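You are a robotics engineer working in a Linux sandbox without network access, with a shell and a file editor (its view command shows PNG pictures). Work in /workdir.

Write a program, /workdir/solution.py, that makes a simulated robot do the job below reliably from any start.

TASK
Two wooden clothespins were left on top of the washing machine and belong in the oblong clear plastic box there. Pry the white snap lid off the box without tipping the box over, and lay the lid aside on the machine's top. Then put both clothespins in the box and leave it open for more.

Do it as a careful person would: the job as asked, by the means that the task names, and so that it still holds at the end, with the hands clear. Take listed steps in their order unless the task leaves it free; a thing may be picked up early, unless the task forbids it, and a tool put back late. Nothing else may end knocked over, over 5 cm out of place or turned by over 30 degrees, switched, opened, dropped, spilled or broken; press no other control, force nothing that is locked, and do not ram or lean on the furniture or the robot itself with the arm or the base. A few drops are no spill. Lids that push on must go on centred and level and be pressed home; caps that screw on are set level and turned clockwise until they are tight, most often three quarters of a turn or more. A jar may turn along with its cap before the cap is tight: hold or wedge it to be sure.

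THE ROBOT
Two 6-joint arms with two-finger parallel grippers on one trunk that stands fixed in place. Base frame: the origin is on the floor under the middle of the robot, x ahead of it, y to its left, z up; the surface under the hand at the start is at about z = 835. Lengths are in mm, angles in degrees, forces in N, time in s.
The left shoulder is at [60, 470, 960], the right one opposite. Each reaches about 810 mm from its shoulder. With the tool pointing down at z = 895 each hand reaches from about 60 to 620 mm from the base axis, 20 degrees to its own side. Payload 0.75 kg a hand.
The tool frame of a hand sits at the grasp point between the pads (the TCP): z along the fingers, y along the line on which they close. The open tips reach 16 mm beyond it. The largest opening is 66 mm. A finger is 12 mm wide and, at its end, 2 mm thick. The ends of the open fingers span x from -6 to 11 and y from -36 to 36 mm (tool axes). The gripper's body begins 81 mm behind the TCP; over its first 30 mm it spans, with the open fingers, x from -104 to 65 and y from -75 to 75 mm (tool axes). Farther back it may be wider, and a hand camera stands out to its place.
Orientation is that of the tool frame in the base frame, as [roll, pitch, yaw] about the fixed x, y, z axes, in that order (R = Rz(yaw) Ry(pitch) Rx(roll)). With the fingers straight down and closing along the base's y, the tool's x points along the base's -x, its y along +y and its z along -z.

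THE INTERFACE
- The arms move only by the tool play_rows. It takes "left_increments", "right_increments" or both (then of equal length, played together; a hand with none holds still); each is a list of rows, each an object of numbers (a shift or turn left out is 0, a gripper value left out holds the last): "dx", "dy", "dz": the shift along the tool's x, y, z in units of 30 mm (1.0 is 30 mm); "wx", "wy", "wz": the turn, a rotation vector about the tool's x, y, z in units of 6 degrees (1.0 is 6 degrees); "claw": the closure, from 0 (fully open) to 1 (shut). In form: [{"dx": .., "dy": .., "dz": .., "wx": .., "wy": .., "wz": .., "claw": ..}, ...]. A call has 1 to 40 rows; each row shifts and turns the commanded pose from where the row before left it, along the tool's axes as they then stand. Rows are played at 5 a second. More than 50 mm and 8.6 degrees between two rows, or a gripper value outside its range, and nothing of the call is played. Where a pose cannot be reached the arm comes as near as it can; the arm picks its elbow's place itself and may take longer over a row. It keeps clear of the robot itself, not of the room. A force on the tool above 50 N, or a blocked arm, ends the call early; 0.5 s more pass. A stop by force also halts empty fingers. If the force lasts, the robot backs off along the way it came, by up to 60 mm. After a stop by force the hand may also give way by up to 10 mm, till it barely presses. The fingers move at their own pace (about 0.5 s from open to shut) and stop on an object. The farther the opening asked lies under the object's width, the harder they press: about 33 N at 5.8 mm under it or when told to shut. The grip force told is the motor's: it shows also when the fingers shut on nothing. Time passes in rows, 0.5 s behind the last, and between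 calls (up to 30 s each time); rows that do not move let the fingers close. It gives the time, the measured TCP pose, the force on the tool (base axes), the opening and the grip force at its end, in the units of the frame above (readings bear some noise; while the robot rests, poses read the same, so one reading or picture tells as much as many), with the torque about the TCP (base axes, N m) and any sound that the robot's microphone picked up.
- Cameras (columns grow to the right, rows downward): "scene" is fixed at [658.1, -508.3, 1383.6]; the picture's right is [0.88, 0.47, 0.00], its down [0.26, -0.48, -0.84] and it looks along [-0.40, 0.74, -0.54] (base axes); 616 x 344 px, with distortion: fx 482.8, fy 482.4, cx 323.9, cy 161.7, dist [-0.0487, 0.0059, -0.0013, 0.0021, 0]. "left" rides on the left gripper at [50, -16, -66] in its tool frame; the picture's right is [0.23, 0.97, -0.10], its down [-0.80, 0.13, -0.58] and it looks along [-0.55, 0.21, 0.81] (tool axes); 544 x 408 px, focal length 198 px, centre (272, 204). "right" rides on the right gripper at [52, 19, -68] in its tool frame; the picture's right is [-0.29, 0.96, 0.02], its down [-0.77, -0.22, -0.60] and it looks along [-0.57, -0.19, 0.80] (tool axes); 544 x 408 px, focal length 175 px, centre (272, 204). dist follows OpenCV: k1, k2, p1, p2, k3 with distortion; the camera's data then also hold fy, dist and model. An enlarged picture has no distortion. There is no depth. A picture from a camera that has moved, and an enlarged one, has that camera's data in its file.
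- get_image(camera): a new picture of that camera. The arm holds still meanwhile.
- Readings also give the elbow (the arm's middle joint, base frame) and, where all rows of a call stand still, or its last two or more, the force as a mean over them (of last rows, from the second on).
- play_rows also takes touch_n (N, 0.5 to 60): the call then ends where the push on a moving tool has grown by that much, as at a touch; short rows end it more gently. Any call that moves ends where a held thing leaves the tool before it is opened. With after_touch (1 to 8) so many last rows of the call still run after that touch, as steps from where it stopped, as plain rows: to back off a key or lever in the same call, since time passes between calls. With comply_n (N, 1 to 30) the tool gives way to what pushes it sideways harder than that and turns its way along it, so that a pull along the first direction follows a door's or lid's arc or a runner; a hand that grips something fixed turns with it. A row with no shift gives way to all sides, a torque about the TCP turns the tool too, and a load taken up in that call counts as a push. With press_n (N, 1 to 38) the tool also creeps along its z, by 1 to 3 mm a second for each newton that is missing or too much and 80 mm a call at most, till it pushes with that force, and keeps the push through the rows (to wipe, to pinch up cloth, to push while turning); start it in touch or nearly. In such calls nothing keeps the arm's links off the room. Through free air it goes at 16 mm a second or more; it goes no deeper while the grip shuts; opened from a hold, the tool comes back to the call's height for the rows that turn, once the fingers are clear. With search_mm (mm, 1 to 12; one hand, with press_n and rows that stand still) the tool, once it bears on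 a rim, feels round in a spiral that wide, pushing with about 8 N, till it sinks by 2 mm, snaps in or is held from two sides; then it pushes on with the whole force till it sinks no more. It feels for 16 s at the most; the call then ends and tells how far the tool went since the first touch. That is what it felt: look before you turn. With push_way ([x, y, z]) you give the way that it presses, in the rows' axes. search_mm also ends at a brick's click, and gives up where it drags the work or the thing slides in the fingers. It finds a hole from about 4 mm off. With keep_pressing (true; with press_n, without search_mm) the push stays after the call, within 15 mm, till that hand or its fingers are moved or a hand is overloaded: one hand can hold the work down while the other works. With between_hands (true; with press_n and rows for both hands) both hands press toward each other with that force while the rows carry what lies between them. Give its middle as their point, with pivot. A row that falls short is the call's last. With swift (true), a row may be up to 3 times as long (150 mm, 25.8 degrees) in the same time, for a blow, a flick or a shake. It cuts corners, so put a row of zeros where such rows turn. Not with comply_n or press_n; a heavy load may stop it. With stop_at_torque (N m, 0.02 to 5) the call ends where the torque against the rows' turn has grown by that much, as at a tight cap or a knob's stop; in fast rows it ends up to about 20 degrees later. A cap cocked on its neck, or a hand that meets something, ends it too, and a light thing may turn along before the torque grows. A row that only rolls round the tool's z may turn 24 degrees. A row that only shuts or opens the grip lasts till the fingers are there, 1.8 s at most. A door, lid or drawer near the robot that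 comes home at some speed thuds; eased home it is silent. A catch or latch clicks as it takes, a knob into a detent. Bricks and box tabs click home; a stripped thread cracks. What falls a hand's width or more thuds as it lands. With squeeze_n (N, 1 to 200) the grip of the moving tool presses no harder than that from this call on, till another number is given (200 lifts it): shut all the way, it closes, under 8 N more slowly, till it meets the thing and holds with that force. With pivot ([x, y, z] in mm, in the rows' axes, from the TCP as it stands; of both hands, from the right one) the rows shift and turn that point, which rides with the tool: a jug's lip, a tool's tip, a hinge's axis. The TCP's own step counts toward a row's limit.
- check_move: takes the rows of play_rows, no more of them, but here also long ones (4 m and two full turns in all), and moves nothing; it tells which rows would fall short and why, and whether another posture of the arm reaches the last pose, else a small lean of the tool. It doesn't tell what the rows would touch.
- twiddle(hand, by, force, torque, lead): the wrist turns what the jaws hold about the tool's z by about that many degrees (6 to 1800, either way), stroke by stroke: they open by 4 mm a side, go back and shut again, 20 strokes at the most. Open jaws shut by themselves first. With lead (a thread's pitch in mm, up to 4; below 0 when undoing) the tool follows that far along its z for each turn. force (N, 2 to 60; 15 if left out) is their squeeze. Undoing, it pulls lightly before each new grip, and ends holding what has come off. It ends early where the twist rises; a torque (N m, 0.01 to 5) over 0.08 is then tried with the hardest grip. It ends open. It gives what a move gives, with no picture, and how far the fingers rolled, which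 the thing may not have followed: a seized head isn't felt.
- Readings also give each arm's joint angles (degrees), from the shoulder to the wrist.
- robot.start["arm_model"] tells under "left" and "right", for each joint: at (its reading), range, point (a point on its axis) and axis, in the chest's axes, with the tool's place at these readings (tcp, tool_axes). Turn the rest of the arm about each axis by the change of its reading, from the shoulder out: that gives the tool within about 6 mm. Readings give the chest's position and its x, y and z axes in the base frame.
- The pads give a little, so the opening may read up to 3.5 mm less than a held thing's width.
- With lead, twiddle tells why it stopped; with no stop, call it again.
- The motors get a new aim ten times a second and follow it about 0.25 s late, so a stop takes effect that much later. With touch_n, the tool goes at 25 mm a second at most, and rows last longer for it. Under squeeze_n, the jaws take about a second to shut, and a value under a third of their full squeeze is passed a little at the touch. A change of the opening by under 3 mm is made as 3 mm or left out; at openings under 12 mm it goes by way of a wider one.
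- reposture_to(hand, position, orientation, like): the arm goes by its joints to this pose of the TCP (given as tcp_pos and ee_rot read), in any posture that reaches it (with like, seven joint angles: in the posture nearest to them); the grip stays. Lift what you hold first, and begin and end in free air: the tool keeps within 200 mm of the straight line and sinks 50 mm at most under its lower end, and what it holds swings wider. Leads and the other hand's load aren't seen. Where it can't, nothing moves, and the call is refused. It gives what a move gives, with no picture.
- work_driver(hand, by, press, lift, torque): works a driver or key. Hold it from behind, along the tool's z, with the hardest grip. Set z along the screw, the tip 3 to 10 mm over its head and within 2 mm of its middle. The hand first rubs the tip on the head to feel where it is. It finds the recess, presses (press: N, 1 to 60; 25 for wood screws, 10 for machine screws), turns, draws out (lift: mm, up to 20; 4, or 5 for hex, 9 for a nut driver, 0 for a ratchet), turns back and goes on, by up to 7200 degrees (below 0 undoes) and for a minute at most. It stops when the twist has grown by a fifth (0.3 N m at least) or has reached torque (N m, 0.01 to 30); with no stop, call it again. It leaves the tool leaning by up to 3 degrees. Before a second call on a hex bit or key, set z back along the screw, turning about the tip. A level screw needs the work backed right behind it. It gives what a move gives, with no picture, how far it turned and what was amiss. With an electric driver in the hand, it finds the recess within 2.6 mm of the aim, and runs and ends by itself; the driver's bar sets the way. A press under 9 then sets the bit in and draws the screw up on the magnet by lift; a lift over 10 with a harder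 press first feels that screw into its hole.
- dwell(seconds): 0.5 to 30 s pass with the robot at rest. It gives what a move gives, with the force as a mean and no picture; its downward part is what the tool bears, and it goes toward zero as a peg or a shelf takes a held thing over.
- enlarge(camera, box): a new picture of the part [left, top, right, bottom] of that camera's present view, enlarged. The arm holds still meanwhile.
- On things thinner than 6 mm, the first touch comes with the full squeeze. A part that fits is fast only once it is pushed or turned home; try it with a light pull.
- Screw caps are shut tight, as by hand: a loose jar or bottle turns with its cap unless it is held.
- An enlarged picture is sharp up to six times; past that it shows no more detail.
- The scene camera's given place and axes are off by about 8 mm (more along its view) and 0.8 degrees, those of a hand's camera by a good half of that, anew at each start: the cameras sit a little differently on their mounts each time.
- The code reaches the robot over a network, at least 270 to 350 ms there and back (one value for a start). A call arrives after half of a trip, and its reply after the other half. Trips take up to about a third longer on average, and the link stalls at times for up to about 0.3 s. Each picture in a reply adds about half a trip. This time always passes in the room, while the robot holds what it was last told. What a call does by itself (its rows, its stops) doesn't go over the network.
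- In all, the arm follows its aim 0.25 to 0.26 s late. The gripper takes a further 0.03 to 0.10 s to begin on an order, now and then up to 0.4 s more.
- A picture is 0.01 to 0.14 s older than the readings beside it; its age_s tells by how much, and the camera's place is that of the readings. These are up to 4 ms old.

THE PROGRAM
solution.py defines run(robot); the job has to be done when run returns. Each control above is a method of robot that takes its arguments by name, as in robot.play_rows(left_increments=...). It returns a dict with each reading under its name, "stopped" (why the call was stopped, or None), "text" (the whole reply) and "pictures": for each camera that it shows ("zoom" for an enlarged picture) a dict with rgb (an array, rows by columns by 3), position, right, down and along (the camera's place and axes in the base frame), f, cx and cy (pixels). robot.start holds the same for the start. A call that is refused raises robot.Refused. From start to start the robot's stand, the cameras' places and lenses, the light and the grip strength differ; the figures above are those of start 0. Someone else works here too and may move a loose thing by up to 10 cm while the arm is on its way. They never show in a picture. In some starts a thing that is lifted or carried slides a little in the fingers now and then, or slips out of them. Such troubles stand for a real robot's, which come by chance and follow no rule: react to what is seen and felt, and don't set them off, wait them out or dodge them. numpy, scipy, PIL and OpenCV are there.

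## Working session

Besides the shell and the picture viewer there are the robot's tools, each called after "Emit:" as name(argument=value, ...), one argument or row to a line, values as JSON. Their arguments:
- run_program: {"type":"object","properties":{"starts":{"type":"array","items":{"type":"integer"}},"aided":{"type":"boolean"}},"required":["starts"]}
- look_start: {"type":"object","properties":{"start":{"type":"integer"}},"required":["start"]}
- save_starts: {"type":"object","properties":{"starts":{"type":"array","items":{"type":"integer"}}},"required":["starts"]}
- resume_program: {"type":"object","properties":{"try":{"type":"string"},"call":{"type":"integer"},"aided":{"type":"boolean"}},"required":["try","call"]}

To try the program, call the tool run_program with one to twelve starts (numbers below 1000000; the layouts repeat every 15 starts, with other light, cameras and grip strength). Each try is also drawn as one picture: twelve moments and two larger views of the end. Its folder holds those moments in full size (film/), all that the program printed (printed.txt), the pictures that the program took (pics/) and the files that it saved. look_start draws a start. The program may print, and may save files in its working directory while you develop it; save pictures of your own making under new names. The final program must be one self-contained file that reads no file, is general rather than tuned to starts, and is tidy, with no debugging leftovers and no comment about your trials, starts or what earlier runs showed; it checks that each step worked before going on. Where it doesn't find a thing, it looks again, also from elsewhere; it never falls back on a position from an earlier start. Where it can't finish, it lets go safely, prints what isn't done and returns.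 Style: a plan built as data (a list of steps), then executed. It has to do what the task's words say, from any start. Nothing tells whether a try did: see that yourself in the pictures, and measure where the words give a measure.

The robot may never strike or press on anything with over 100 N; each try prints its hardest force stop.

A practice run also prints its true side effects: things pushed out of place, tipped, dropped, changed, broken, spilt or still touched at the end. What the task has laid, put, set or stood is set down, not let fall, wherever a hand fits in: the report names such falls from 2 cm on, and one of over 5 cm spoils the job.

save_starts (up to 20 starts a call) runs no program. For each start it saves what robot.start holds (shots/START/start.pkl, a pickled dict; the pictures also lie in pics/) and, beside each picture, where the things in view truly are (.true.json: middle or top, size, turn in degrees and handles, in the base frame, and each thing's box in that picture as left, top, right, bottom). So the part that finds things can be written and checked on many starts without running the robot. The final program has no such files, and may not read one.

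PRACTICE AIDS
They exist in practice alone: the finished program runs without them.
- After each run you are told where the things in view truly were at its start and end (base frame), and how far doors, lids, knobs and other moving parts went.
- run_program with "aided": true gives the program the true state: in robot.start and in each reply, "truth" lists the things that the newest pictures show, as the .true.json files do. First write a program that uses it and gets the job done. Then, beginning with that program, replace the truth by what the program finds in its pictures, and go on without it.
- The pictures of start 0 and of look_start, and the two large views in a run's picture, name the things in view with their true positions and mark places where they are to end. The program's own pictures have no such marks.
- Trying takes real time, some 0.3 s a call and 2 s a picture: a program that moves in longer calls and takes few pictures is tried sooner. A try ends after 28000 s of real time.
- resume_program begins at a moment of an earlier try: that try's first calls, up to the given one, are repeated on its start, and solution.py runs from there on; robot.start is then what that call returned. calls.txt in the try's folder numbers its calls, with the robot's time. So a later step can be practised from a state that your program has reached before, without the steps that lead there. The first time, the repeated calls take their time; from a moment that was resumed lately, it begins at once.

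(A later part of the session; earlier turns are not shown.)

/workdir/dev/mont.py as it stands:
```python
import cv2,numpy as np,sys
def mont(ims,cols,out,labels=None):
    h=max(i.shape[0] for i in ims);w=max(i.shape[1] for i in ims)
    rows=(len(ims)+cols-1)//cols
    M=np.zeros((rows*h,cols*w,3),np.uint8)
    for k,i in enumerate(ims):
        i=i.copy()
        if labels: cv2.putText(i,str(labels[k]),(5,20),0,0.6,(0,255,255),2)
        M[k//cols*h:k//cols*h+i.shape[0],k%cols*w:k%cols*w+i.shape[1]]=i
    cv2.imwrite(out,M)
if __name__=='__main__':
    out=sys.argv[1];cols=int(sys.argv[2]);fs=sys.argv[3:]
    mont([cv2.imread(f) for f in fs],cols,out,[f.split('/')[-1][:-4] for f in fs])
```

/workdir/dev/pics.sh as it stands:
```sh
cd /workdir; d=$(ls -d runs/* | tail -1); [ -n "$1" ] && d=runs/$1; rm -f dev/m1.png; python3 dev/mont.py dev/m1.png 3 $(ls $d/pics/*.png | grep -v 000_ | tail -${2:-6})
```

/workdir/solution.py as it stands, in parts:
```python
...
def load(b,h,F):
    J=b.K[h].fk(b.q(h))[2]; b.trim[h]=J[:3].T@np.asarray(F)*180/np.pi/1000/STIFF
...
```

Emit:
run_program(
  starts=[13],
  aided=true,
)

```text
start 13: the program ran to its end; ended at 34 s after 23 calls; force stops 0; side effects: food box is still touched; food box/cap is still touched; picture: runs/012_start13/film.png
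truly, at the start (base frame, mm): food box middle [461.0, -64.0, 875.0], turned 96.0 degrees; wooden clothespin middle [482.0, 112.0, 853.0], turned 96.0 degrees; wooden clothespin middle [580.0, 114.0, 853.0], turned 173.0 degrees; lid middle [461.0, -64.0, 903.0], turned 96.0 degrees; washing machine program dial middle [335.0, -53.0, 773.0], turned to -0.0 degrees (shut 0.0, open 315.0); washing machine soap drawer middle [405.0, 136.0, 766.0], slid to 0.0 (shut 0.0, open 200.0); washing machine power button middle [360.0, -206.0, 757.0], slid to -0.0 (shut 0.0, open 2.0); tumble dryer start button middle [281.0, 313.0, 757.0], slid to -0.0 (shut 0.0, open 2.0); washing machine start button middle [372.0, -311.0, 757.0], slid to -0.0 (shut 0.0, open 2.0)
truly, at the end (base frame, mm): food box middle [460.0, -73.0, 879.0], turned 100.0 degrees; wooden clothespin middle [482.0, 112.0, 853.0], turned 96.0 degrees; wooden clothespin middle [580.0, 114.0, 853.0], turned 173.0 degrees; lid middle [460.0, -72.0, 909.0], turned 100.0 degrees; washing machine program dial middle [335.0, -53.0, 773.0], turned to -0.0 degrees (shut 0.0, open 315.0); washing machine soap drawer middle [405.0, 136.0, 766.0], slid to 0.0 (shut 0.0, open 200.0); washing machine power button middle [360.0, -206.0, 757.0], slid to -0.0 (shut 0.0, open 2.0); washing machine start button middle [372.0, -311.0, 757.0], slid to -0.0 (shut 0.0, open 2.0); green goblet middle [760.0, 206.0, 921.0], turned -96.0 degrees; pillar candle middle [838.0, -12.0, 884.0], turned 115.0 degrees
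truly, parts that move: washing machine program dial turns from 0 (shut) to 315 (open) degrees: -0 at the start, -0 to -0 on the way, -0 at the end; washing machine soap drawer slides from 0 (shut) to 200 (open) mm: 0 at the start, 0 to 0 on the way, 0 at the end; washing machine power button slides from 0 (shut) to 2 (open) mm: -0 at the start, -0 to -0 on the way, -0 at the end; tumble dryer start button slides from 0 (shut) to 2 (open) mm: -0 at the start, -0 to -0 on the way, -0 at the end; washing machine start button slides from 0 (shut) to 2 (open) mm: -0 at the start, -0 to -0 on the way, -0 at the end
3  l p [445.4   6.1 885.1] e [ 0.9 -0.7 -0.1] [ 0.2 -0.  -0. ] Fz 2.5 gap 66.1 0.1  box [461, -64, 875] y96 t0 | lid [461, -64, 903] y96 t0
4  l p [445.5   5.9 884.6] e [ 1.  -0.9 -0.6] [0.2 0.  0. ] Fz 2.3 gap 44.8 28.3  box [468, -67, 875] y102 t0 | lid [468, -67, 903] y102 t0
6  r p [ 473.7 -158.3  897.1] e [0.  1.1 0.3] [ 0.3 -0.1  0. ] Fz 5.6 gap 40.0 0.0  box [468, -67, 875] y102 t0 | lid [468, -67, 903] y102 t0
7  r p [ 473.3 -148.1  896.2] e [ 0.7  1.3 -0.6] [ 0.3 -0.1  0. ] Fz 5.7 gap 40.0 0.1  box [468, -67, 875] y102 t0 | lid [468, -67, 903] y102 t0
8  r p [ 472.9 -148.   900.8] e [ 0.3  1.4 -2. ] [-0.   0.1  0.1] Fz -10.5 gap 40.3 0.9  box [468, -68, 877] y102 t1 | lid [468, -67, 905] y102 t1
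11 8 r p [ 471.7 -146.8  901.3] e [-0.9  2.6 -1.5] [-0.1  0.2  0.2] Fz -11.4 gap 40.6 1.2  box [467, -69, 878] y102 t2 | lid [467, -68, 906] y102 t2
[7.5, -4.9, -11.4] [-6.0, 14.0, 2.6]
12 16 r p [ 471.5 -146.3  901.8] e [-1.1  3.1 -1. ] [-0.1 -0.1  0.4] Fz -10.1 gap 40.6 2.8 {'heard': 'pop'} box [467, -69, 878] y102 t2 | lid [467, -68, 906] y102 t2
[8.7, -11.3, -10.1] [-8.1, 18.9, 1.8]
13 24 r p [ 471.3 -146.3  901.9] e [-1.3  3.1 -0.9] [-0.3 -0.2  0.5] Fz -10.0 gap 40.9 2.7  box [467, -69, 878] y102 t2 | lid [467, -68, 907] y102 t3
[9.2, -20.0, -10.0] [-8.4, 26.5, 0.5]
15 22 r p [ 471.1 -145.8  901.1] e [-1.3  1.5 -2.4] [-0.2 -0.6  0.7] Fz -9.2 gap 41.2 3.8  box [463, -71, 878] y101 t2 | lid [463, -71, 908] y101 t3
16 27 r p [ 472.2 -143.9  902. ] e [ 0.   1.3 -2.1] [-0.4 -1.1  0.6] Fz -9.8 gap 41.4 4.2  box [463, -71, 878] y101 t2 | lid [463, -70, 908] y101 t3
18 32 r p [ 469.6 -142.4  901. ] e [-2.4  0.6 -3.4] [-0.5 -0.9  1. ] Fz -9.5 gap 41.7 4.9  box [462, -71, 878] y100 t1 | lid [462, -71, 909] y101 t4
19 37 r p [ 469.5 -140.6  902.3] e [-2.2  0.2 -2.3] [-0.9 -1.   1.5] Fz -8.8 gap 42.0 5.8  box [461, -72, 878] y100 t2 | lid [461, -71, 909] y101 t4
21 42 r p [ 470.4 -138.4  903.9] e [-1.1  0.1 -0.7] [-0.8 -1.2  1.6] Fz -6.7 gap 42.3 6.4  box [461, -72, 878] y100 t2 | lid [461, -71, 909] y101 t4
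22 47 r p [ 470.2 -136.5  905.9] e [-1.1 -0.2  1.6] [-0.6 -1.2  1.5] Fz -7.5 gap 42.6 8.1  box [460, -73, 879] y100 t3 | lid [460, -72, 909] y100 t4
```

```bash
cd /workdir; sh dev/pics.sh; head -4 $(ls -d runs/* | tail -1)/printed.txt
```

```text
3  l p [445.4   6.1 885.1] e [ 0.9 -0.7 -0.1] [ 0.2 -0.  -0. ] Fz 2.5 gap 66.1 0.1  box [461, -64, 875] y96 t0 | lid [461, -64, 903] y96 t0
4  l p [445.5   5.9 884.6] e [ 1.  -0.9 -0.6] [0.2 0.  0. ] Fz 2.3 gap 44.8 28.3  box [468, -67, 875] y102 t0 | lid [468, -67, 903] y102 t0
6  r p [ 473.7 -158.3  897.1] e [0.  1.1 0.3] [ 0.3 -0.1  0. ] Fz 5.6 gap 40.0 0.0  box [468, -67, 875] y102 t0 | lid [468, -67, 903] y102 t0
7  r p [ 473.3 -148.1  896.2] e [ 0.7  1.3 -0.6] [ 0.3 -0.1  0. ] Fz 5.7 gap 40.0 0.1  box [468, -67, 875] y102 t0 | lid [468, -67, 903] y102 t0
```

View /workdir/dev/m1.png

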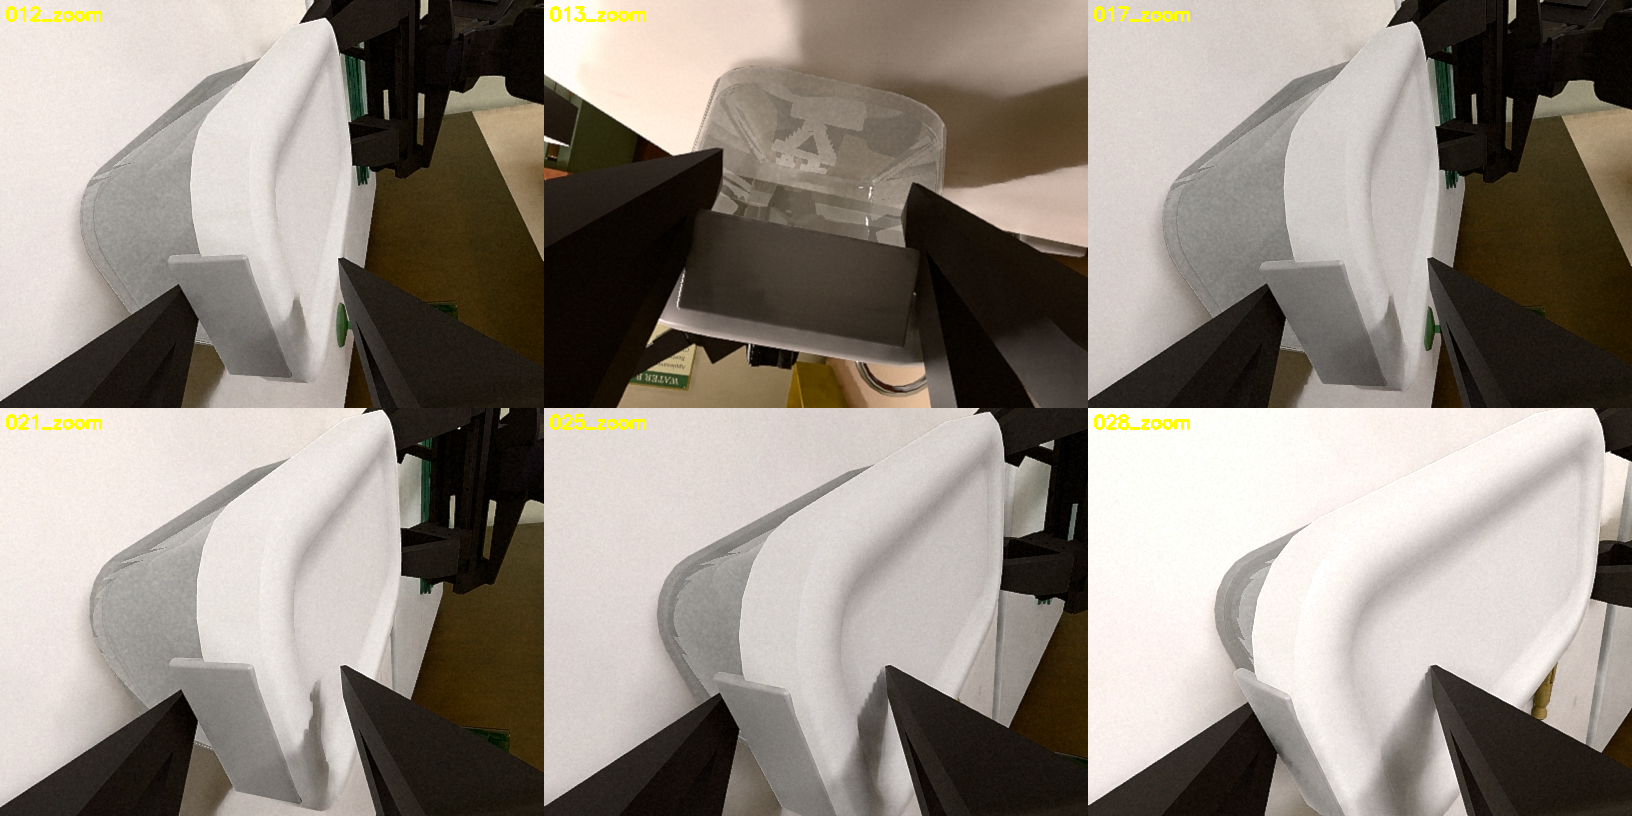

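```bash
cd /workdir; mkdir -p src
cat > src/a_motion.py <<'E'
"""Pry the lid off the clear box, lay it aside and put both clothespins in the box.

Lengths are in mm, angles in degrees. The arms read their pose some millimetres and degrees off,
so every contact is aimed with the camera of the hand that makes it.
"""
import itertools
from dataclasses import dataclass, replace

import cv2
import numpy as np
from scipy import ndimage
from scipy.optimize import least_squares
from scipy.spatial.transform import Rotation

UP = np.array([0.0, 0.0, 1.0])
FULL_GAP = 66.0
TIP = np.array([0.0, 0.0, 16.0])        # middle between the fingertips, in the tool frame


class Setback(Exception):
    """A step did not work out; the text says how."""


# ---------------------------------------------------------------- geometry

def unit(v):
    v = np.asarray(v, float)
    return v / np.maximum(np.linalg.norm(v, axis=-1, keepdims=True), 1e-9)


def turn(vector):
    """Rotation matrix of a rotation vector."""
    return Rotation.from_rotvec(np.asarray(vector, float), degrees=True).as_matrix()


def turn_vector(matrix):
    return Rotation.from_matrix(matrix).as_rotvec(degrees=True)


def heading(yaw):
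    return np.array([np.cos(np.radians(yaw)), np.sin(np.radians(yaw)), 0.0])


def yaw_of(direction):
    return float(np.degrees(np.arctan2(direction[1], direction[0])))


@dataclass(frozen=True)
class Pose:
    p: np.ndarray
    R: np.ndarray

    def at(self, points):
        """Points of this frame, in the outer frame."""
        return np.asarray(points, float) @ self.R.T + self.p

    def local(self, points):
        return (np.asarray(points, float) - self.p) @ self.R

    def __matmul__(self, other):
        return Pose(self.at(other.p), self.R @ other.R)

    def inverse(self):
        return Pose(-self.p @ self.R, self.R.T)

    def shifted(self, by):
        return Pose(self.p + by, self.R)

    def turned(self, vector, about):
        R = turn(vector)
        return Pose(about + R @ (self.p - about), R @ self.R)


def level_pose(point, yaw):
    return Pose(np.asarray(point, float), turn(UP * yaw))


def tool_pose(point, yaw, dip, roll=0.0, tool_point=TIP):
    """The pose that has tool_point at point, with the fingers heading along yaw and dipping
    below the level. Without roll they close level and the hand's camera is underneath."""
    ahead = heading(yaw)
    z = ahead * np.cos(np.radians(dip)) - UP * np.sin(np.radians(dip))
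    y = np.cross(UP, ahead)
    R = np.column_stack([np.cross(y, z), y, z]) @ turn(UP * roll)
    return Pose(np.asarray(point, float) - R @ tool_point, R)


# ---------------------------------------------------------------- arms

class Chain:
    """Kinematics of one arm."""
    JOINTS = [0, 1, 3, 4, 5, 6]

    def __init__(self, start, side):
        model, chest = start["arm_model"][side], np.array(start["chest position"])
        self.rest = np.array(model["at"])[self.JOINTS]
        self.limits = np.array(model["range"])[self.JOINTS]
        self.points = np.array(model["point"])[self.JOINTS] + chest
        self.axes = unit(np.array(model["axis"])[self.JOINTS])
        self.tool = Pose(np.array(model["tcp"]) + chest,
                         Rotation.from_matrix(np.array(model["tool_axes"]).T).as_matrix())
        self.shoulder, elbow, wrist = self.points[[1, 2, 4]]
        self.wrist = self.tool.local(wrist)
        self.length = np.linalg.norm(elbow - self.shoulder) + np.linalg.norm(wrist - elbow)

    def forward(self, q):
        """The tool's pose and its Jacobian (mm and degrees per degree)."""
        link, points, axes = Pose(np.zeros(3), np.eye(3)), [], []
        turns = turn(self.axes * (q - self.rest)[:, None])
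        for point, axis, R in zip(self.points, self.axes, turns):
            points.append(link.at(point))
            axes.append(link.R @ axis)
            link = link @ Pose(point - R @ point, R)
        tool = link @ self.tool
        shifts = np.radians(np.cross(axes, tool.p - np.array(points)))
        return tool, np.vstack([shifts.T, np.array(axes).T])

    def solve(self, pose, q):
        """The joint angles near q that reach the pose."""
        q = np.array(q, float)
        for _ in range(60):
            tool, jacobian = self.forward(q)
            miss = np.r_[pose.p - tool.p, turn_vector(pose.R @ tool.R.T)]
            if np.abs(miss).max() < 1e-3:
                break
            step = np.linalg.solve(jacobian.T @ jacobian + 1e-4 * np.eye(6), jacobian.T @ miss)
            q += step * min(1.0, 15.0 / np.abs(step).max())
            q[2] = max(q[2], self.limits[2, 0])
        return q

    def posture(self, pose):
        """The joint angles of the pose with the wrist bent the usual way."""
        q = self.solve(pose, self.rest)
        if q[4] < 0:
            q[3:] = q[3] + 180, -q[4], q[5] + 180
        return (q + 180) % 360 - 180

    def slack(self, pose):
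        """How much farther the arm could stretch at this pose."""
        return self.length - np.linalg.norm(pose.at(self.wrist) - self.shoulder)

    def reaches(self, pose, slack=8.0):
        if self.slack(pose) < slack:
            return False
        q = self.posture(pose)
        return bool(q[4] > 10 and np.all(q > self.limits[:, 0] + 3) and np.all(q < self.limits[:, 1] - 3))

    def within_reach(self, pose, slack=5.0):
        """The pose, drawn level toward the shoulder as far as the arm's length needs."""
        out = pose.at(self.wrist) - self.shoulder
        most = np.sqrt(max((self.length - slack) ** 2 - out[2] ** 2, 1.0))
        out[2] = 0.0
        return pose.shifted(-unit(out) * max(np.linalg.norm(out) - most, 0.0))


class Arm:
    """One soft arm. Its commands lead the wanted pose by what friction and a wanted push need."""
    SAG = np.array([0.03, -0.6, 0.0, 0.0, -0.17, 0.0])
    FRICTION = np.array([0.15, 1.2, 0.5, 0.22, 0.3, 0.12])
    STIFFNESS = np.array([3.0, 2.6, 4.0, 4.0, 4.0, 2.0])       # N m per degree

    def __init__(self, rig, side):
        self.rig, self.side = rig, side
        self.sign = 1.0 if side == "left" else -1.0
        self.chain = Chain(rig.start, side)
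        self.home = self.command = self.goal = self.pose
        self.sense = np.zeros(6)                # which way each joint moved last
        self.lead = np.array([self.SAG - self.FRICTION, self.SAG + self.FRICTION])
        self.push = np.zeros(3)
        self.camera_shift = np.zeros(3)         # true less given place of the camera, tool frame
        self.twist = np.zeros(3)                # true less read turn of the tool, tool frame

    @property
    def pose(self):
        read = self.rig.readings
        R = Rotation.from_euler("xyz", read[self.side + "_ee_rot"], degrees=True).as_matrix()
        return Pose(np.array(read[self.side + "_tcp_pos"], float), R)

    @property
    def joints(self):
        read = np.array(self.rig.readings[self.side + "_joint angles"])[Chain.JOINTS]
        return self.chain.solve(self.pose, read)

    @property
    def gap(self):
        return self.rig.readings[self.side + "_finger_gap"]

    def path(self, goal, step):
        """Poses along a straight line to the goal; a large turn goes the way of the joints."""
        origin = self.goal
        swing = turn_vector(origin.R.T @ goal.R)
        angle = np.linalg.norm(swing)
        if angle > 25:
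            first, last = self.chain.solve(origin, self.joints), self.chain.posture(goal)
            angle = max(angle, np.abs(last - first)[3:].sum() / 1.3)
        count = int(max(np.linalg.norm(goal.p - origin.p) / step, angle / min(5.0, step / 2)) + 1)
        poses = []
        for part in np.arange(1, count + 1) / count:
            if angle > 25:
                R = self.chain.forward(first + (last - first) * part)[0].R
            else:
                R = origin.R @ turn(swing * part)
            poses.append(self.chain.within_reach(Pose(origin.p + (goal.p - origin.p) * part, R)))
        return poses

    def rows(self, poses):
        q, rows = self.chain.solve(self.goal, self.joints), []
        for pose in poses:
            q, before = self.chain.solve(pose, q), q
            self.sense = np.clip(self.sense + (q - before) / 0.08, -1, 1)
            lead = (self.lead[0] * (1 - self.sense) + self.lead[1] * (1 + self.sense)) / 2
            torque = np.degrees(self.chain.forward(q)[1][:3]).T @ self.push / 1000
            command = self.chain.forward(q + lead + torque / self.STIFFNESS)[0]
            change = self.command.inverse() @ command
            swing = turn_vector(change.R)
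            parts = int(max(np.linalg.norm(swing) / 8.4, np.linalg.norm(change.p) / 48) + 1)
            for k in range(parts):
                values = np.r_[change.p @ turn(swing * k / parts) / 30, swing / 6] / parts
                rows.append(dict(zip(("dx", "dy", "dz", "wx", "wy", "wz"), map(float, values))))
            self.command, self.goal = command, pose
        return rows

    def learn_friction(self, before):
        """After a move through free air, correct the lead of the joints that moved."""
        now = self.joints
        miss = np.clip(self.chain.solve(self.goal, now) - now, -0.6, 0.6)
        for j in np.flatnonzero((np.abs(now - before) > 0.6) & (np.abs(self.sense) == 1)):
            self.lead[int(self.sense[j] > 0), j] += 0.5 * miss[j]


class Rig:
    """The robot, its newest readings and what it has heard."""

    def __init__(self, robot):
        self.robot = robot
        self.start = self.readings = robot.start
        self.heard = []
        self.left, self.right = Arm(self, "left"), Arm(self, "right")
        self.arms = (self.left, self.right)

    def play(self, rows, **options):
        """Play rows of one or both arms; the shorter list is filled up with rest."""
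        count = max(map(len, rows.values()))
        rows = {arm.side + "_increments": some + [{"dx": 0.0}] * (count - len(some))
                for arm, some in rows.items()}
        for first in range(0, count, 40):
            reply = self.robot.play_rows(**{key: some[first:first + 40] for key, some in rows.items()},
                                         **options)
            self.readings = reply
            if reply.get("heard"):
                self.heard.append(str(reply["heard"]))
            trouble = reply["stopped"] or next((key for key in reply if "out of reach" in key), None)
            if trouble:
                for arm in self.arms:
                    arm.command = arm.goal = arm.pose
                    arm.push = np.zeros(3)
                raise Setback(f"a move ended early ({trouble})")

    def move(self, goals, step=25.0, free=True):
        """Take each arm through its pose or list of poses. free: nothing is touched on the way."""
        before, rows = {arm: arm.joints for arm in goals}, {}
        for arm, poses in goals.items():
            rows[arm] = []
            for pose in [poses] if isinstance(poses, Pose) else poses:
                rows[arm] += arm.rows(arm.path(arm.chain.within_reach(pose), step))
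        self.play(rows)
        if free:
            for arm in goals:
                arm.learn_friction(before[arm])

    def grip(self, arm, gap, squeeze=200):
        self.play({arm: [{"claw": float(np.clip(1 - gap / FULL_GAP, 0, 1))}]}, squeeze_n=squeeze)
        return arm.gap
E
cat > dev/spy.py <<'E'


import pickle, time
np.set_printoptions(precision=1,suppress=True,linewidth=200)
class Spy:
    def __init__(s,robot):
        s.r=robot; s.start=robot.start; s.Refused=robot.Refused; s.log=[]; s.truth=None; s.tag=''; s.note('start',{},robot.start)
    def note(s,name,kw,rep):
        if 'truth' in rep: s.truth=rep['truth']
        d={k:v for k,v in rep.items() if k not in('pictures','text')}
        d['pictures']={c:{k:(v if k!='rgb' else cv2.imencode('.png',v)[1]) for k,v in p.items()} for c,p in rep.get('pictures',{}).items()}
        s.log.append((name,{k:v for k,v in kw.items() if 'incr' not in k},s.tag,d))
    def save(s): pickle.dump(s.log,open('log.pkl','wb'))
    def __getattr__(s,name):
        def f(**kw):
            rep=getattr(s.r,name)(**kw); s.note(name,kw,rep); return rep
        return f
    def thing(s,name,k=0): return [t for t in s.truth if t['name']==name and 'centre' in t][k]
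E
cat > dev/c1.py <<'E'
def run(robot):
    r=Spy(robot); rig=Rig(r); L,R=rig.arms
    def frame():
        lid=r.thing('lid'); c=np.array(lid['centre']); c[2]=r.thing('food box')['foot_top_z'][0]
        return c,lid['yaw'],heading(lid['yaw']),lid['size'][0]/2
    try:
        c,yaw,u,hl=frame()
        p=r.start['pictures']['scene']; d=c+UP*40-p['position']; z=d@p['along']
        x=p['cx']+p['f']*(d@p['right'])/z;y=p['cy']+p['f']*(d@p['down'])/z; h=200*p['f']/z
        r.tag='scene'; r.enlarge(camera='scene',box=[max(0,int(x-h)),max(0,int(y-h*.56)),min(616,int(x+h)),min(344,int(y+h*.56))])
        rig.move({a:tool_pose(c+u*a.sign*170+[-70,0,150],0,90) for a in rig.arms})
        r.tag='cal'
        for a in rig.arms: r.enlarge(camera=a.side,box=[150,112,394,295])
        r.tag='top'
        for a in rig.arms: r.get_image(camera=a.side)
        for tag,back,up in(('far',80,70),('near',40,8)):
            c,yaw,u,hl=frame()
            rig.move({R:tool_pose(c-u*(hl-10+back)+UP*(34+up),yaw,38),L:tool_pose(c+u*(hl-9+back)+UP*(34+up),yaw+180,22,90,np.array([0,33,16.]))})
            r.tag=tag
            for a in rig.arms:
                print(tag,a.side,a.pose.p-a.goal.p,end=' ')
                r.enlarge(camera=a.side,box=[122,30,422,255] if tag=='far' and a is R else [102,50,422,290])
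    finally: r.save()
E
cat src/a_motion.py dev/spy.py dev/c1.py > solution.py; python3 -c "
exec(open('solution.py').read())
st=pickle.load(open('shots/3/start.pkl','rb'))
C=Chain(st,'left'); P=tool_pose([438,-100,890],84+180,22,90,np.array([0,33,16.])); print(P.R,P.p,C.posture(P),C.slack(P),C.length,C.wrist)
C=Chain(st,'right'); P=tool_pose([420,-250,890],84,38); print(P.R,C.posture(P),C.slack(P))
"
```

```text
[[ 1.  -0.  -0.1]
 [-0.1 -0.4 -0.9]
 [-0.   0.9 -0.4]] [440.8 -73.  865.4] [ 41.9  53.7  66.1  85.8  48.8 158.9] 67.97114226134909 605.8255568552192 [  -0.     0.1 -199.7]
[[-0.1 -1.   0.1]
 [-0.6  0.1  0.8]
 [-0.8  0.  -0.6]] [   8.5   14.7  120.3   68.7   54.9 -123.2] 254.14657567985353
```

```bash
cd /workdir && ls -la . src dev runs && cat src/a_motion.py
```

```text
.:
total 52
drwxr-xr-x  8 agent agent  4096 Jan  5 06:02 .
drwxr-xr-x 22 root  root   4096 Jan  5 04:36 ..
drwxr-xr-x  2 agent agent  4096 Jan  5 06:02 dev
drwxr-xr-x  2 agent agent  4096 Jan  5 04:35 pics
drwxr-xr-x 16 agent agent  4096 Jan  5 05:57 runs
drwxr-xr-x 22 agent agent  4096 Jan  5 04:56 shots
-rw-r--r--  1 agent agent 13488 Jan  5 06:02 solution.py
drwxr-xr-x  2 agent agent  4096 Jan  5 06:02 src
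drwxr-xr-x  3 agent agent  4096 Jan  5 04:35 start0

dev:
total 4536
drwxr-xr-x 2 agent agent    4096 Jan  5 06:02 .
drwxr-xr-x 8 agent agent    4096 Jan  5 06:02 ..
-rw-r--r-- 1 agent agent    1306 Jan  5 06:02 c1.py
-rw-r--r-- 1 agent agent    1272 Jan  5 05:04 e1.py
-rw-r--r-- 1 agent agent     661 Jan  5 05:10 e2.py
-rw-r--r-- 1 agent agent     834 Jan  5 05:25 e3.py
-rw-r--r-- 1 agent agent     741 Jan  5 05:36 e4.py
-rw-r--r-- 1 agent agent     968 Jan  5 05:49 e5.py
-rw-r--r-- 1 agent agent    1400 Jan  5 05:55 e6.py
-rw-r--r-- 1 agent agent     990 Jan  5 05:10 kin.py
-rw-r--r-- 1 agent agent    3000 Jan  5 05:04 lib0.py
-rw-r--r-- 1 agent agent    3132 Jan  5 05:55 lib1.py
-rw-r--r-- 1 agent agent 1988038 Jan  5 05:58 m1.png
-rw-r--r-- 1 agent agent 2568801 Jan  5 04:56 m2.png
-rw-r--r-- 1 agent agent      76 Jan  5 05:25 mk.sh
-rw-r--r-- 1 agent agent     593 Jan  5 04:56 mont.py
-rw-r--r-- 1 agent agent     170 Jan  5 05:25 pics.sh
-rw-r--r-- 1 agent agent     142 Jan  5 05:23 pre.py
-rw-r--r-- 1 agent agent     914 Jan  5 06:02 spy.py
-rw-r--r-- 1 agent agent    1091 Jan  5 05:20 sysid.py
-rw-r--r-- 1 agent agent     468 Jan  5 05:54 t.py
-rw-r--r-- 1 agent agent     887 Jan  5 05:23 vis.py

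runs:
total 64
drwxr-xr-x 16 agent agent 4096 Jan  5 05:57 .
drwxr-xr-x  8 agent agent 4096 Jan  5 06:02 ..
drwxr-xr-x  4 agent agent 4096 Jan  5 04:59 002_start0
drwxr-xr-x  4 agent agent 4096 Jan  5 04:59 002_start13
drwxr-xr-x  4 agent agent 4096 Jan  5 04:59 002_start5
drwxr-xr-x  4 agent agent 4096 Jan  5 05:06 003_start13
drwxr-xr-x  4 agent agent 4096 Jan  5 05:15 004_start10
drwxr-xr-x  4 agent agent 4096 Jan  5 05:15 004_start9
drwxr-xr-x  4 agent agent 4096 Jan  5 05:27 005_start13
drwxr-xr-x  4 agent agent 4096 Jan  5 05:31 006_start13
drwxr-xr-x  4 agent agent 4096 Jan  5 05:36 007_start13
drwxr-xr-x  4 agent agent 4096 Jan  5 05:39 008_start13
drwxr-xr-x  4 agent agent 4096 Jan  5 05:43 009_start13
drwxr-xr-x  4 agent agent 4096 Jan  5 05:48 010_start13
drwxr-xr-x  4 agent agent 4096 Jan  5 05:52 011_start13
drwxr-xr-x  4 agent agent 4096 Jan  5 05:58 012_start13

src:
total 20
drwxr-xr-x 2 agent agent  4096 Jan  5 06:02 .
drwxr-xr-x 8 agent agent  4096 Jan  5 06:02 ..
-rw-r--r-- 1 agent agent 11268 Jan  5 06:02 a_motion.py
"""Pry the lid off the clear box, lay it aside and put both clothespins in the box.

Lengths are in mm, angles in degrees. The arms read their pose some millimetres and degrees off,
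so every contact is aimed with the camera of the hand that makes it.
"""
import itertools
from dataclasses import dataclass, replace

import cv2
import numpy as np
from scipy import ndimage
from scipy.optimize import least_squares
from scipy.spatial.transform import Rotation

UP = np.array([0.0, 0.0, 1.0])
FULL_GAP = 66.0
TIP = np.array([0.0, 0.0, 16.0])        # middle between the fingertips, in the tool frame


class Setback(Exception):
    """A step did not work out; the text says how."""


# ---------------------------------------------------------------- geometry

def unit(v):
    v = np.asarray(v, float)
    return v / np.maximum(np.linalg.norm(v, axis=-1, keepdims=True), 1e-9)


def turn(vector):
    """Rotation matrix of a rotation vector."""
    return Rotation.from_rotvec(np.asarray(vector, float), degrees=True).as_matrix()


def turn_vector(matrix):
    return Rotation.from_matrix(matrix).as_rotvec(degrees=True)


def heading(yaw):
    return np.array([np.cos(np.radians(yaw)), np.sin(np.radians(yaw)), 0.0])


def yaw_of(direction):
    return float(np.degrees(np.arctan2(direction[1], direction[0])))


@dataclass(frozen=True)
class Pose:
    p: np.ndarray
    R: np.ndarray

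    def at(self, points):
        """Points of this frame, in the outer frame."""
        return np.asarray(points, float) @ self.R.T + self.p

    def local(self, points):
        return (np.asarray(points, float) - self.p) @ self.R

    def __matmul__(self, other):
        return Pose(self.at(other.p), self.R @ other.R)

    def inverse(self):
        return Pose(-self.p @ self.R, self.R.T)

    def shifted(self, by):
        return Pose(self.p + by, self.R)

    def turned(self, vector, about):
        R = turn(vector)
        return Pose(about + R @ (self.p - about), R @ self.R)


def level_pose(point, yaw):
    return Pose(np.asarray(point, float), turn(UP * yaw))


def tool_pose(point, yaw, dip, roll=0.0, tool_point=TIP):
    """The pose that has tool_point at point, with the fingers heading along yaw and dipping
    below the level. Without roll they close level and the hand's camera is underneath."""
    ahead = heading(yaw)
    z = ahead * np.cos(np.radians(dip)) - UP * np.sin(np.radians(dip))
    y = np.cross(UP, ahead)
    R = np.column_stack([np.cross(y, z), y, z]) @ turn(UP * roll)
    return Pose(np.asarray(point, float) - R @ tool_point, R)


# ---------------------------------------------------------------- arms

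class Chain:
    """Kinematics of one arm."""
    JOINTS = [0, 1, 3, 4, 5, 6]

    def __init__(self, start, side):
        model, chest = start["arm_model"][side], np.array(start["chest position"])
        self.rest = np.array(model["at"])[self.JOINTS]
        self.limits = np.array(model["range"])[self.JOINTS]
        self.points = np.array(model["point"])[self.JOINTS] + chest
        self.axes = unit(np.array(model["axis"])[self.JOINTS])
        self.tool = Pose(np.array(model["tcp"]) + chest,
                         Rotation.from_matrix(np.array(model["tool_axes"]).T).as_matrix())
        self.shoulder, elbow, wrist = self.points[[1, 2, 4]]
        self.wrist = self.tool.local(wrist)
        self.length = np.linalg.norm(elbow - self.shoulder) + np.linalg.norm(wrist - elbow)

    def forward(self, q):
        """The tool's pose and its Jacobian (mm and degrees per degree)."""
        link, points, axes = Pose(np.zeros(3), np.eye(3)), [], []
        turns = turn(self.axes * (q - self.rest)[:, None])
        for point, axis, R in zip(self.points, self.axes, turns):
            points.append(link.at(point))
            axes.append(link.R @ axis)
            link = link @ Pose(point - R @ point, R)
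        tool = link @ self.tool
        shifts = np.radians(np.cross(axes, tool.p - np.array(points)))
        return tool, np.vstack([shifts.T, np.array(axes).T])

    def solve(self, pose, q):
        """The joint angles near q that reach the pose."""
        q = np.array(q, float)
        for _ in range(60):
            tool, jacobian = self.forward(q)
            miss = np.r_[pose.p - tool.p, turn_vector(pose.R @ tool.R.T)]
            if np.abs(miss).max() < 1e-3:
                break
            step = np.linalg.solve(jacobian.T @ jacobian + 1e-4 * np.eye(6), jacobian.T @ miss)
            q += step * min(1.0, 15.0 / np.abs(step).max())
            q[2] = max(q[2], self.limits[2, 0])
        return q

    def posture(self, pose):
        """The joint angles of the pose with the wrist bent the usual way."""
        q = self.solve(pose, self.rest)
        if q[4] < 0:
            q[3:] = q[3] + 180, -q[4], q[5] + 180
        return (q + 180) % 360 - 180

    def slack(self, pose):
        """How much farther the arm could stretch at this pose."""
        return self.length - np.linalg.norm(pose.at(self.wrist) - self.shoulder)

    def reaches(self, pose, slack=8.0):
        if self.slack(pose) < slack:
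            return False
        q = self.posture(pose)
        return bool(q[4] > 10 and np.all(q > self.limits[:, 0] + 3) and np.all(q < self.limits[:, 1] - 3))

    def within_reach(self, pose, slack=5.0):
        """The pose, drawn level toward the shoulder as far as the arm's length needs."""
        out = pose.at(self.wrist) - self.shoulder
        most = np.sqrt(max((self.length - slack) ** 2 - out[2] ** 2, 1.0))
        out[2] = 0.0
        return pose.shifted(-unit(out) * max(np.linalg.norm(out) - most, 0.0))


class Arm:
    """One soft arm. Its commands lead the wanted pose by what friction and a wanted push need."""
    SAG = np.array([0.03, -0.6, 0.0, 0.0, -0.17, 0.0])
    FRICTION = np.array([0.15, 1.2, 0.5, 0.22, 0.3, 0.12])
    STIFFNESS = np.array([3.0, 2.6, 4.0, 4.0, 4.0, 2.0])       # N m per degree

    def __init__(self, rig, side):
        self.rig, self.side = rig, side
        self.sign = 1.0 if side == "left" else -1.0
        self.chain = Chain(rig.start, side)
        self.home = self.command = self.goal = self.pose
        self.sense = np.zeros(6)                # which way each joint moved last
        self.lead = np.array([self.SAG - self.FRICTION, self.SAG + self.FRICTION])
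        self.push = np.zeros(3)
        self.camera_shift = np.zeros(3)         # true less given place of the camera, tool frame
        self.twist = np.zeros(3)                # true less read turn of the tool, tool frame

    @property
    def pose(self):
        read = self.rig.readings
        R = Rotation.from_euler("xyz", read[self.side + "_ee_rot"], degrees=True).as_matrix()
        return Pose(np.array(read[self.side + "_tcp_pos"], float), R)

    @property
    def joints(self):
        read = np.array(self.rig.readings[self.side + "_joint angles"])[Chain.JOINTS]
        return self.chain.solve(self.pose, read)

    @property
    def gap(self):
        return self.rig.readings[self.side + "_finger_gap"]

    def path(self, goal, step):
        """Poses along a straight line to the goal; a large turn goes the way of the joints."""
        origin = self.goal
        swing = turn_vector(origin.R.T @ goal.R)
        angle = np.linalg.norm(swing)
        if angle > 25:
            first, last = self.chain.solve(origin, self.joints), self.chain.posture(goal)
            angle = max(angle, np.abs(last - first)[3:].sum() / 1.3)
        count = int(max(np.linalg.norm(goal.p - origin.p) / step, angle / min(5.0, step / 2)) + 1)
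        poses = []
        for part in np.arange(1, count + 1) / count:
            if angle > 25:
                R = self.chain.forward(first + (last - first) * part)[0].R
            else:
                R = origin.R @ turn(swing * part)
            poses.append(self.chain.within_reach(Pose(origin.p + (goal.p - origin.p) * part, R)))
        return poses

    def rows(self, poses):
        q, rows = self.chain.solve(self.goal, self.joints), []
        for pose in poses:
            q, before = self.chain.solve(pose, q), q
            self.sense = np.clip(self.sense + (q - before) / 0.08, -1, 1)
            lead = (self.lead[0] * (1 - self.sense) + self.lead[1] * (1 + self.sense)) / 2
            torque = np.degrees(self.chain.forward(q)[1][:3]).T @ self.push / 1000
            command = self.chain.forward(q + lead + torque / self.STIFFNESS)[0]
            change = self.command.inverse() @ command
            swing = turn_vector(change.R)
            parts = int(max(np.linalg.norm(swing) / 8.4, np.linalg.norm(change.p) / 48) + 1)
            for k in range(parts):
                values = np.r_[change.p @ turn(swing * k / parts) / 30, swing / 6] / parts
                rows.append(dict(zip(("dx", "dy", "dz", "wx", "wy", "wz"), map(float, values))))
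            self.command, self.goal = command, pose
        return rows

    def learn_friction(self, before):
        """After a move through free air, correct the lead of the joints that moved."""
        now = self.joints
        miss = np.clip(self.chain.solve(self.goal, now) - now, -0.6, 0.6)
        for j in np.flatnonzero((np.abs(now - before) > 0.6) & (np.abs(self.sense) == 1)):
            self.lead[int(self.sense[j] > 0), j] += 0.5 * miss[j]


class Rig:
    """The robot, its newest readings and what it has heard."""

    def __init__(self, robot):
        self.robot = robot
        self.start = self.readings = robot.start
        self.heard = []
        self.left, self.right = Arm(self, "left"), Arm(self, "right")
        self.arms = (self.left, self.right)

    def play(self, rows, **options):
        """Play rows of one or both arms; the shorter list is filled up with rest."""
        count = max(map(len, rows.values()))
        rows = {arm.side + "_increments": some + [{"dx": 0.0}] * (count - len(some))
                for arm, some in rows.items()}
        for first in range(0, count, 40):
            reply = self.robot.play_rows(**{key: some[first:first + 40] for key, some in rows.items()},
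                                         **options)
            self.readings = reply
            if reply.get("heard"):
                self.heard.append(str(reply["heard"]))
            trouble = reply["stopped"] or next((key for key in reply if "out of reach" in key), None)
            if trouble:
                for arm in self.arms:
                    arm.command = arm.goal = arm.pose
                    arm.push = np.zeros(3)
                raise Setback(f"a move ended early ({trouble})")

    def move(self, goals, step=25.0, free=True):
        """Take each arm through its pose or list of poses. free: nothing is touched on the way."""
        before, rows = {arm: arm.joints for arm in goals}, {}
        for arm, poses in goals.items():
            rows[arm] = []
            for pose in [poses] if isinstance(poses, Pose) else poses:
                rows[arm] += arm.rows(arm.path(arm.chain.within_reach(pose), step))
        self.play(rows)
        if free:
            for arm in goals:
                arm.learn_friction(before[arm])

    def grip(self, arm, gap, squeeze=200):
        self.play({arm: [{"claw": float(np.clip(1 - gap / FULL_GAP, 0, 1))}]}, squeeze_n=squeeze)
        return arm.gap
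```

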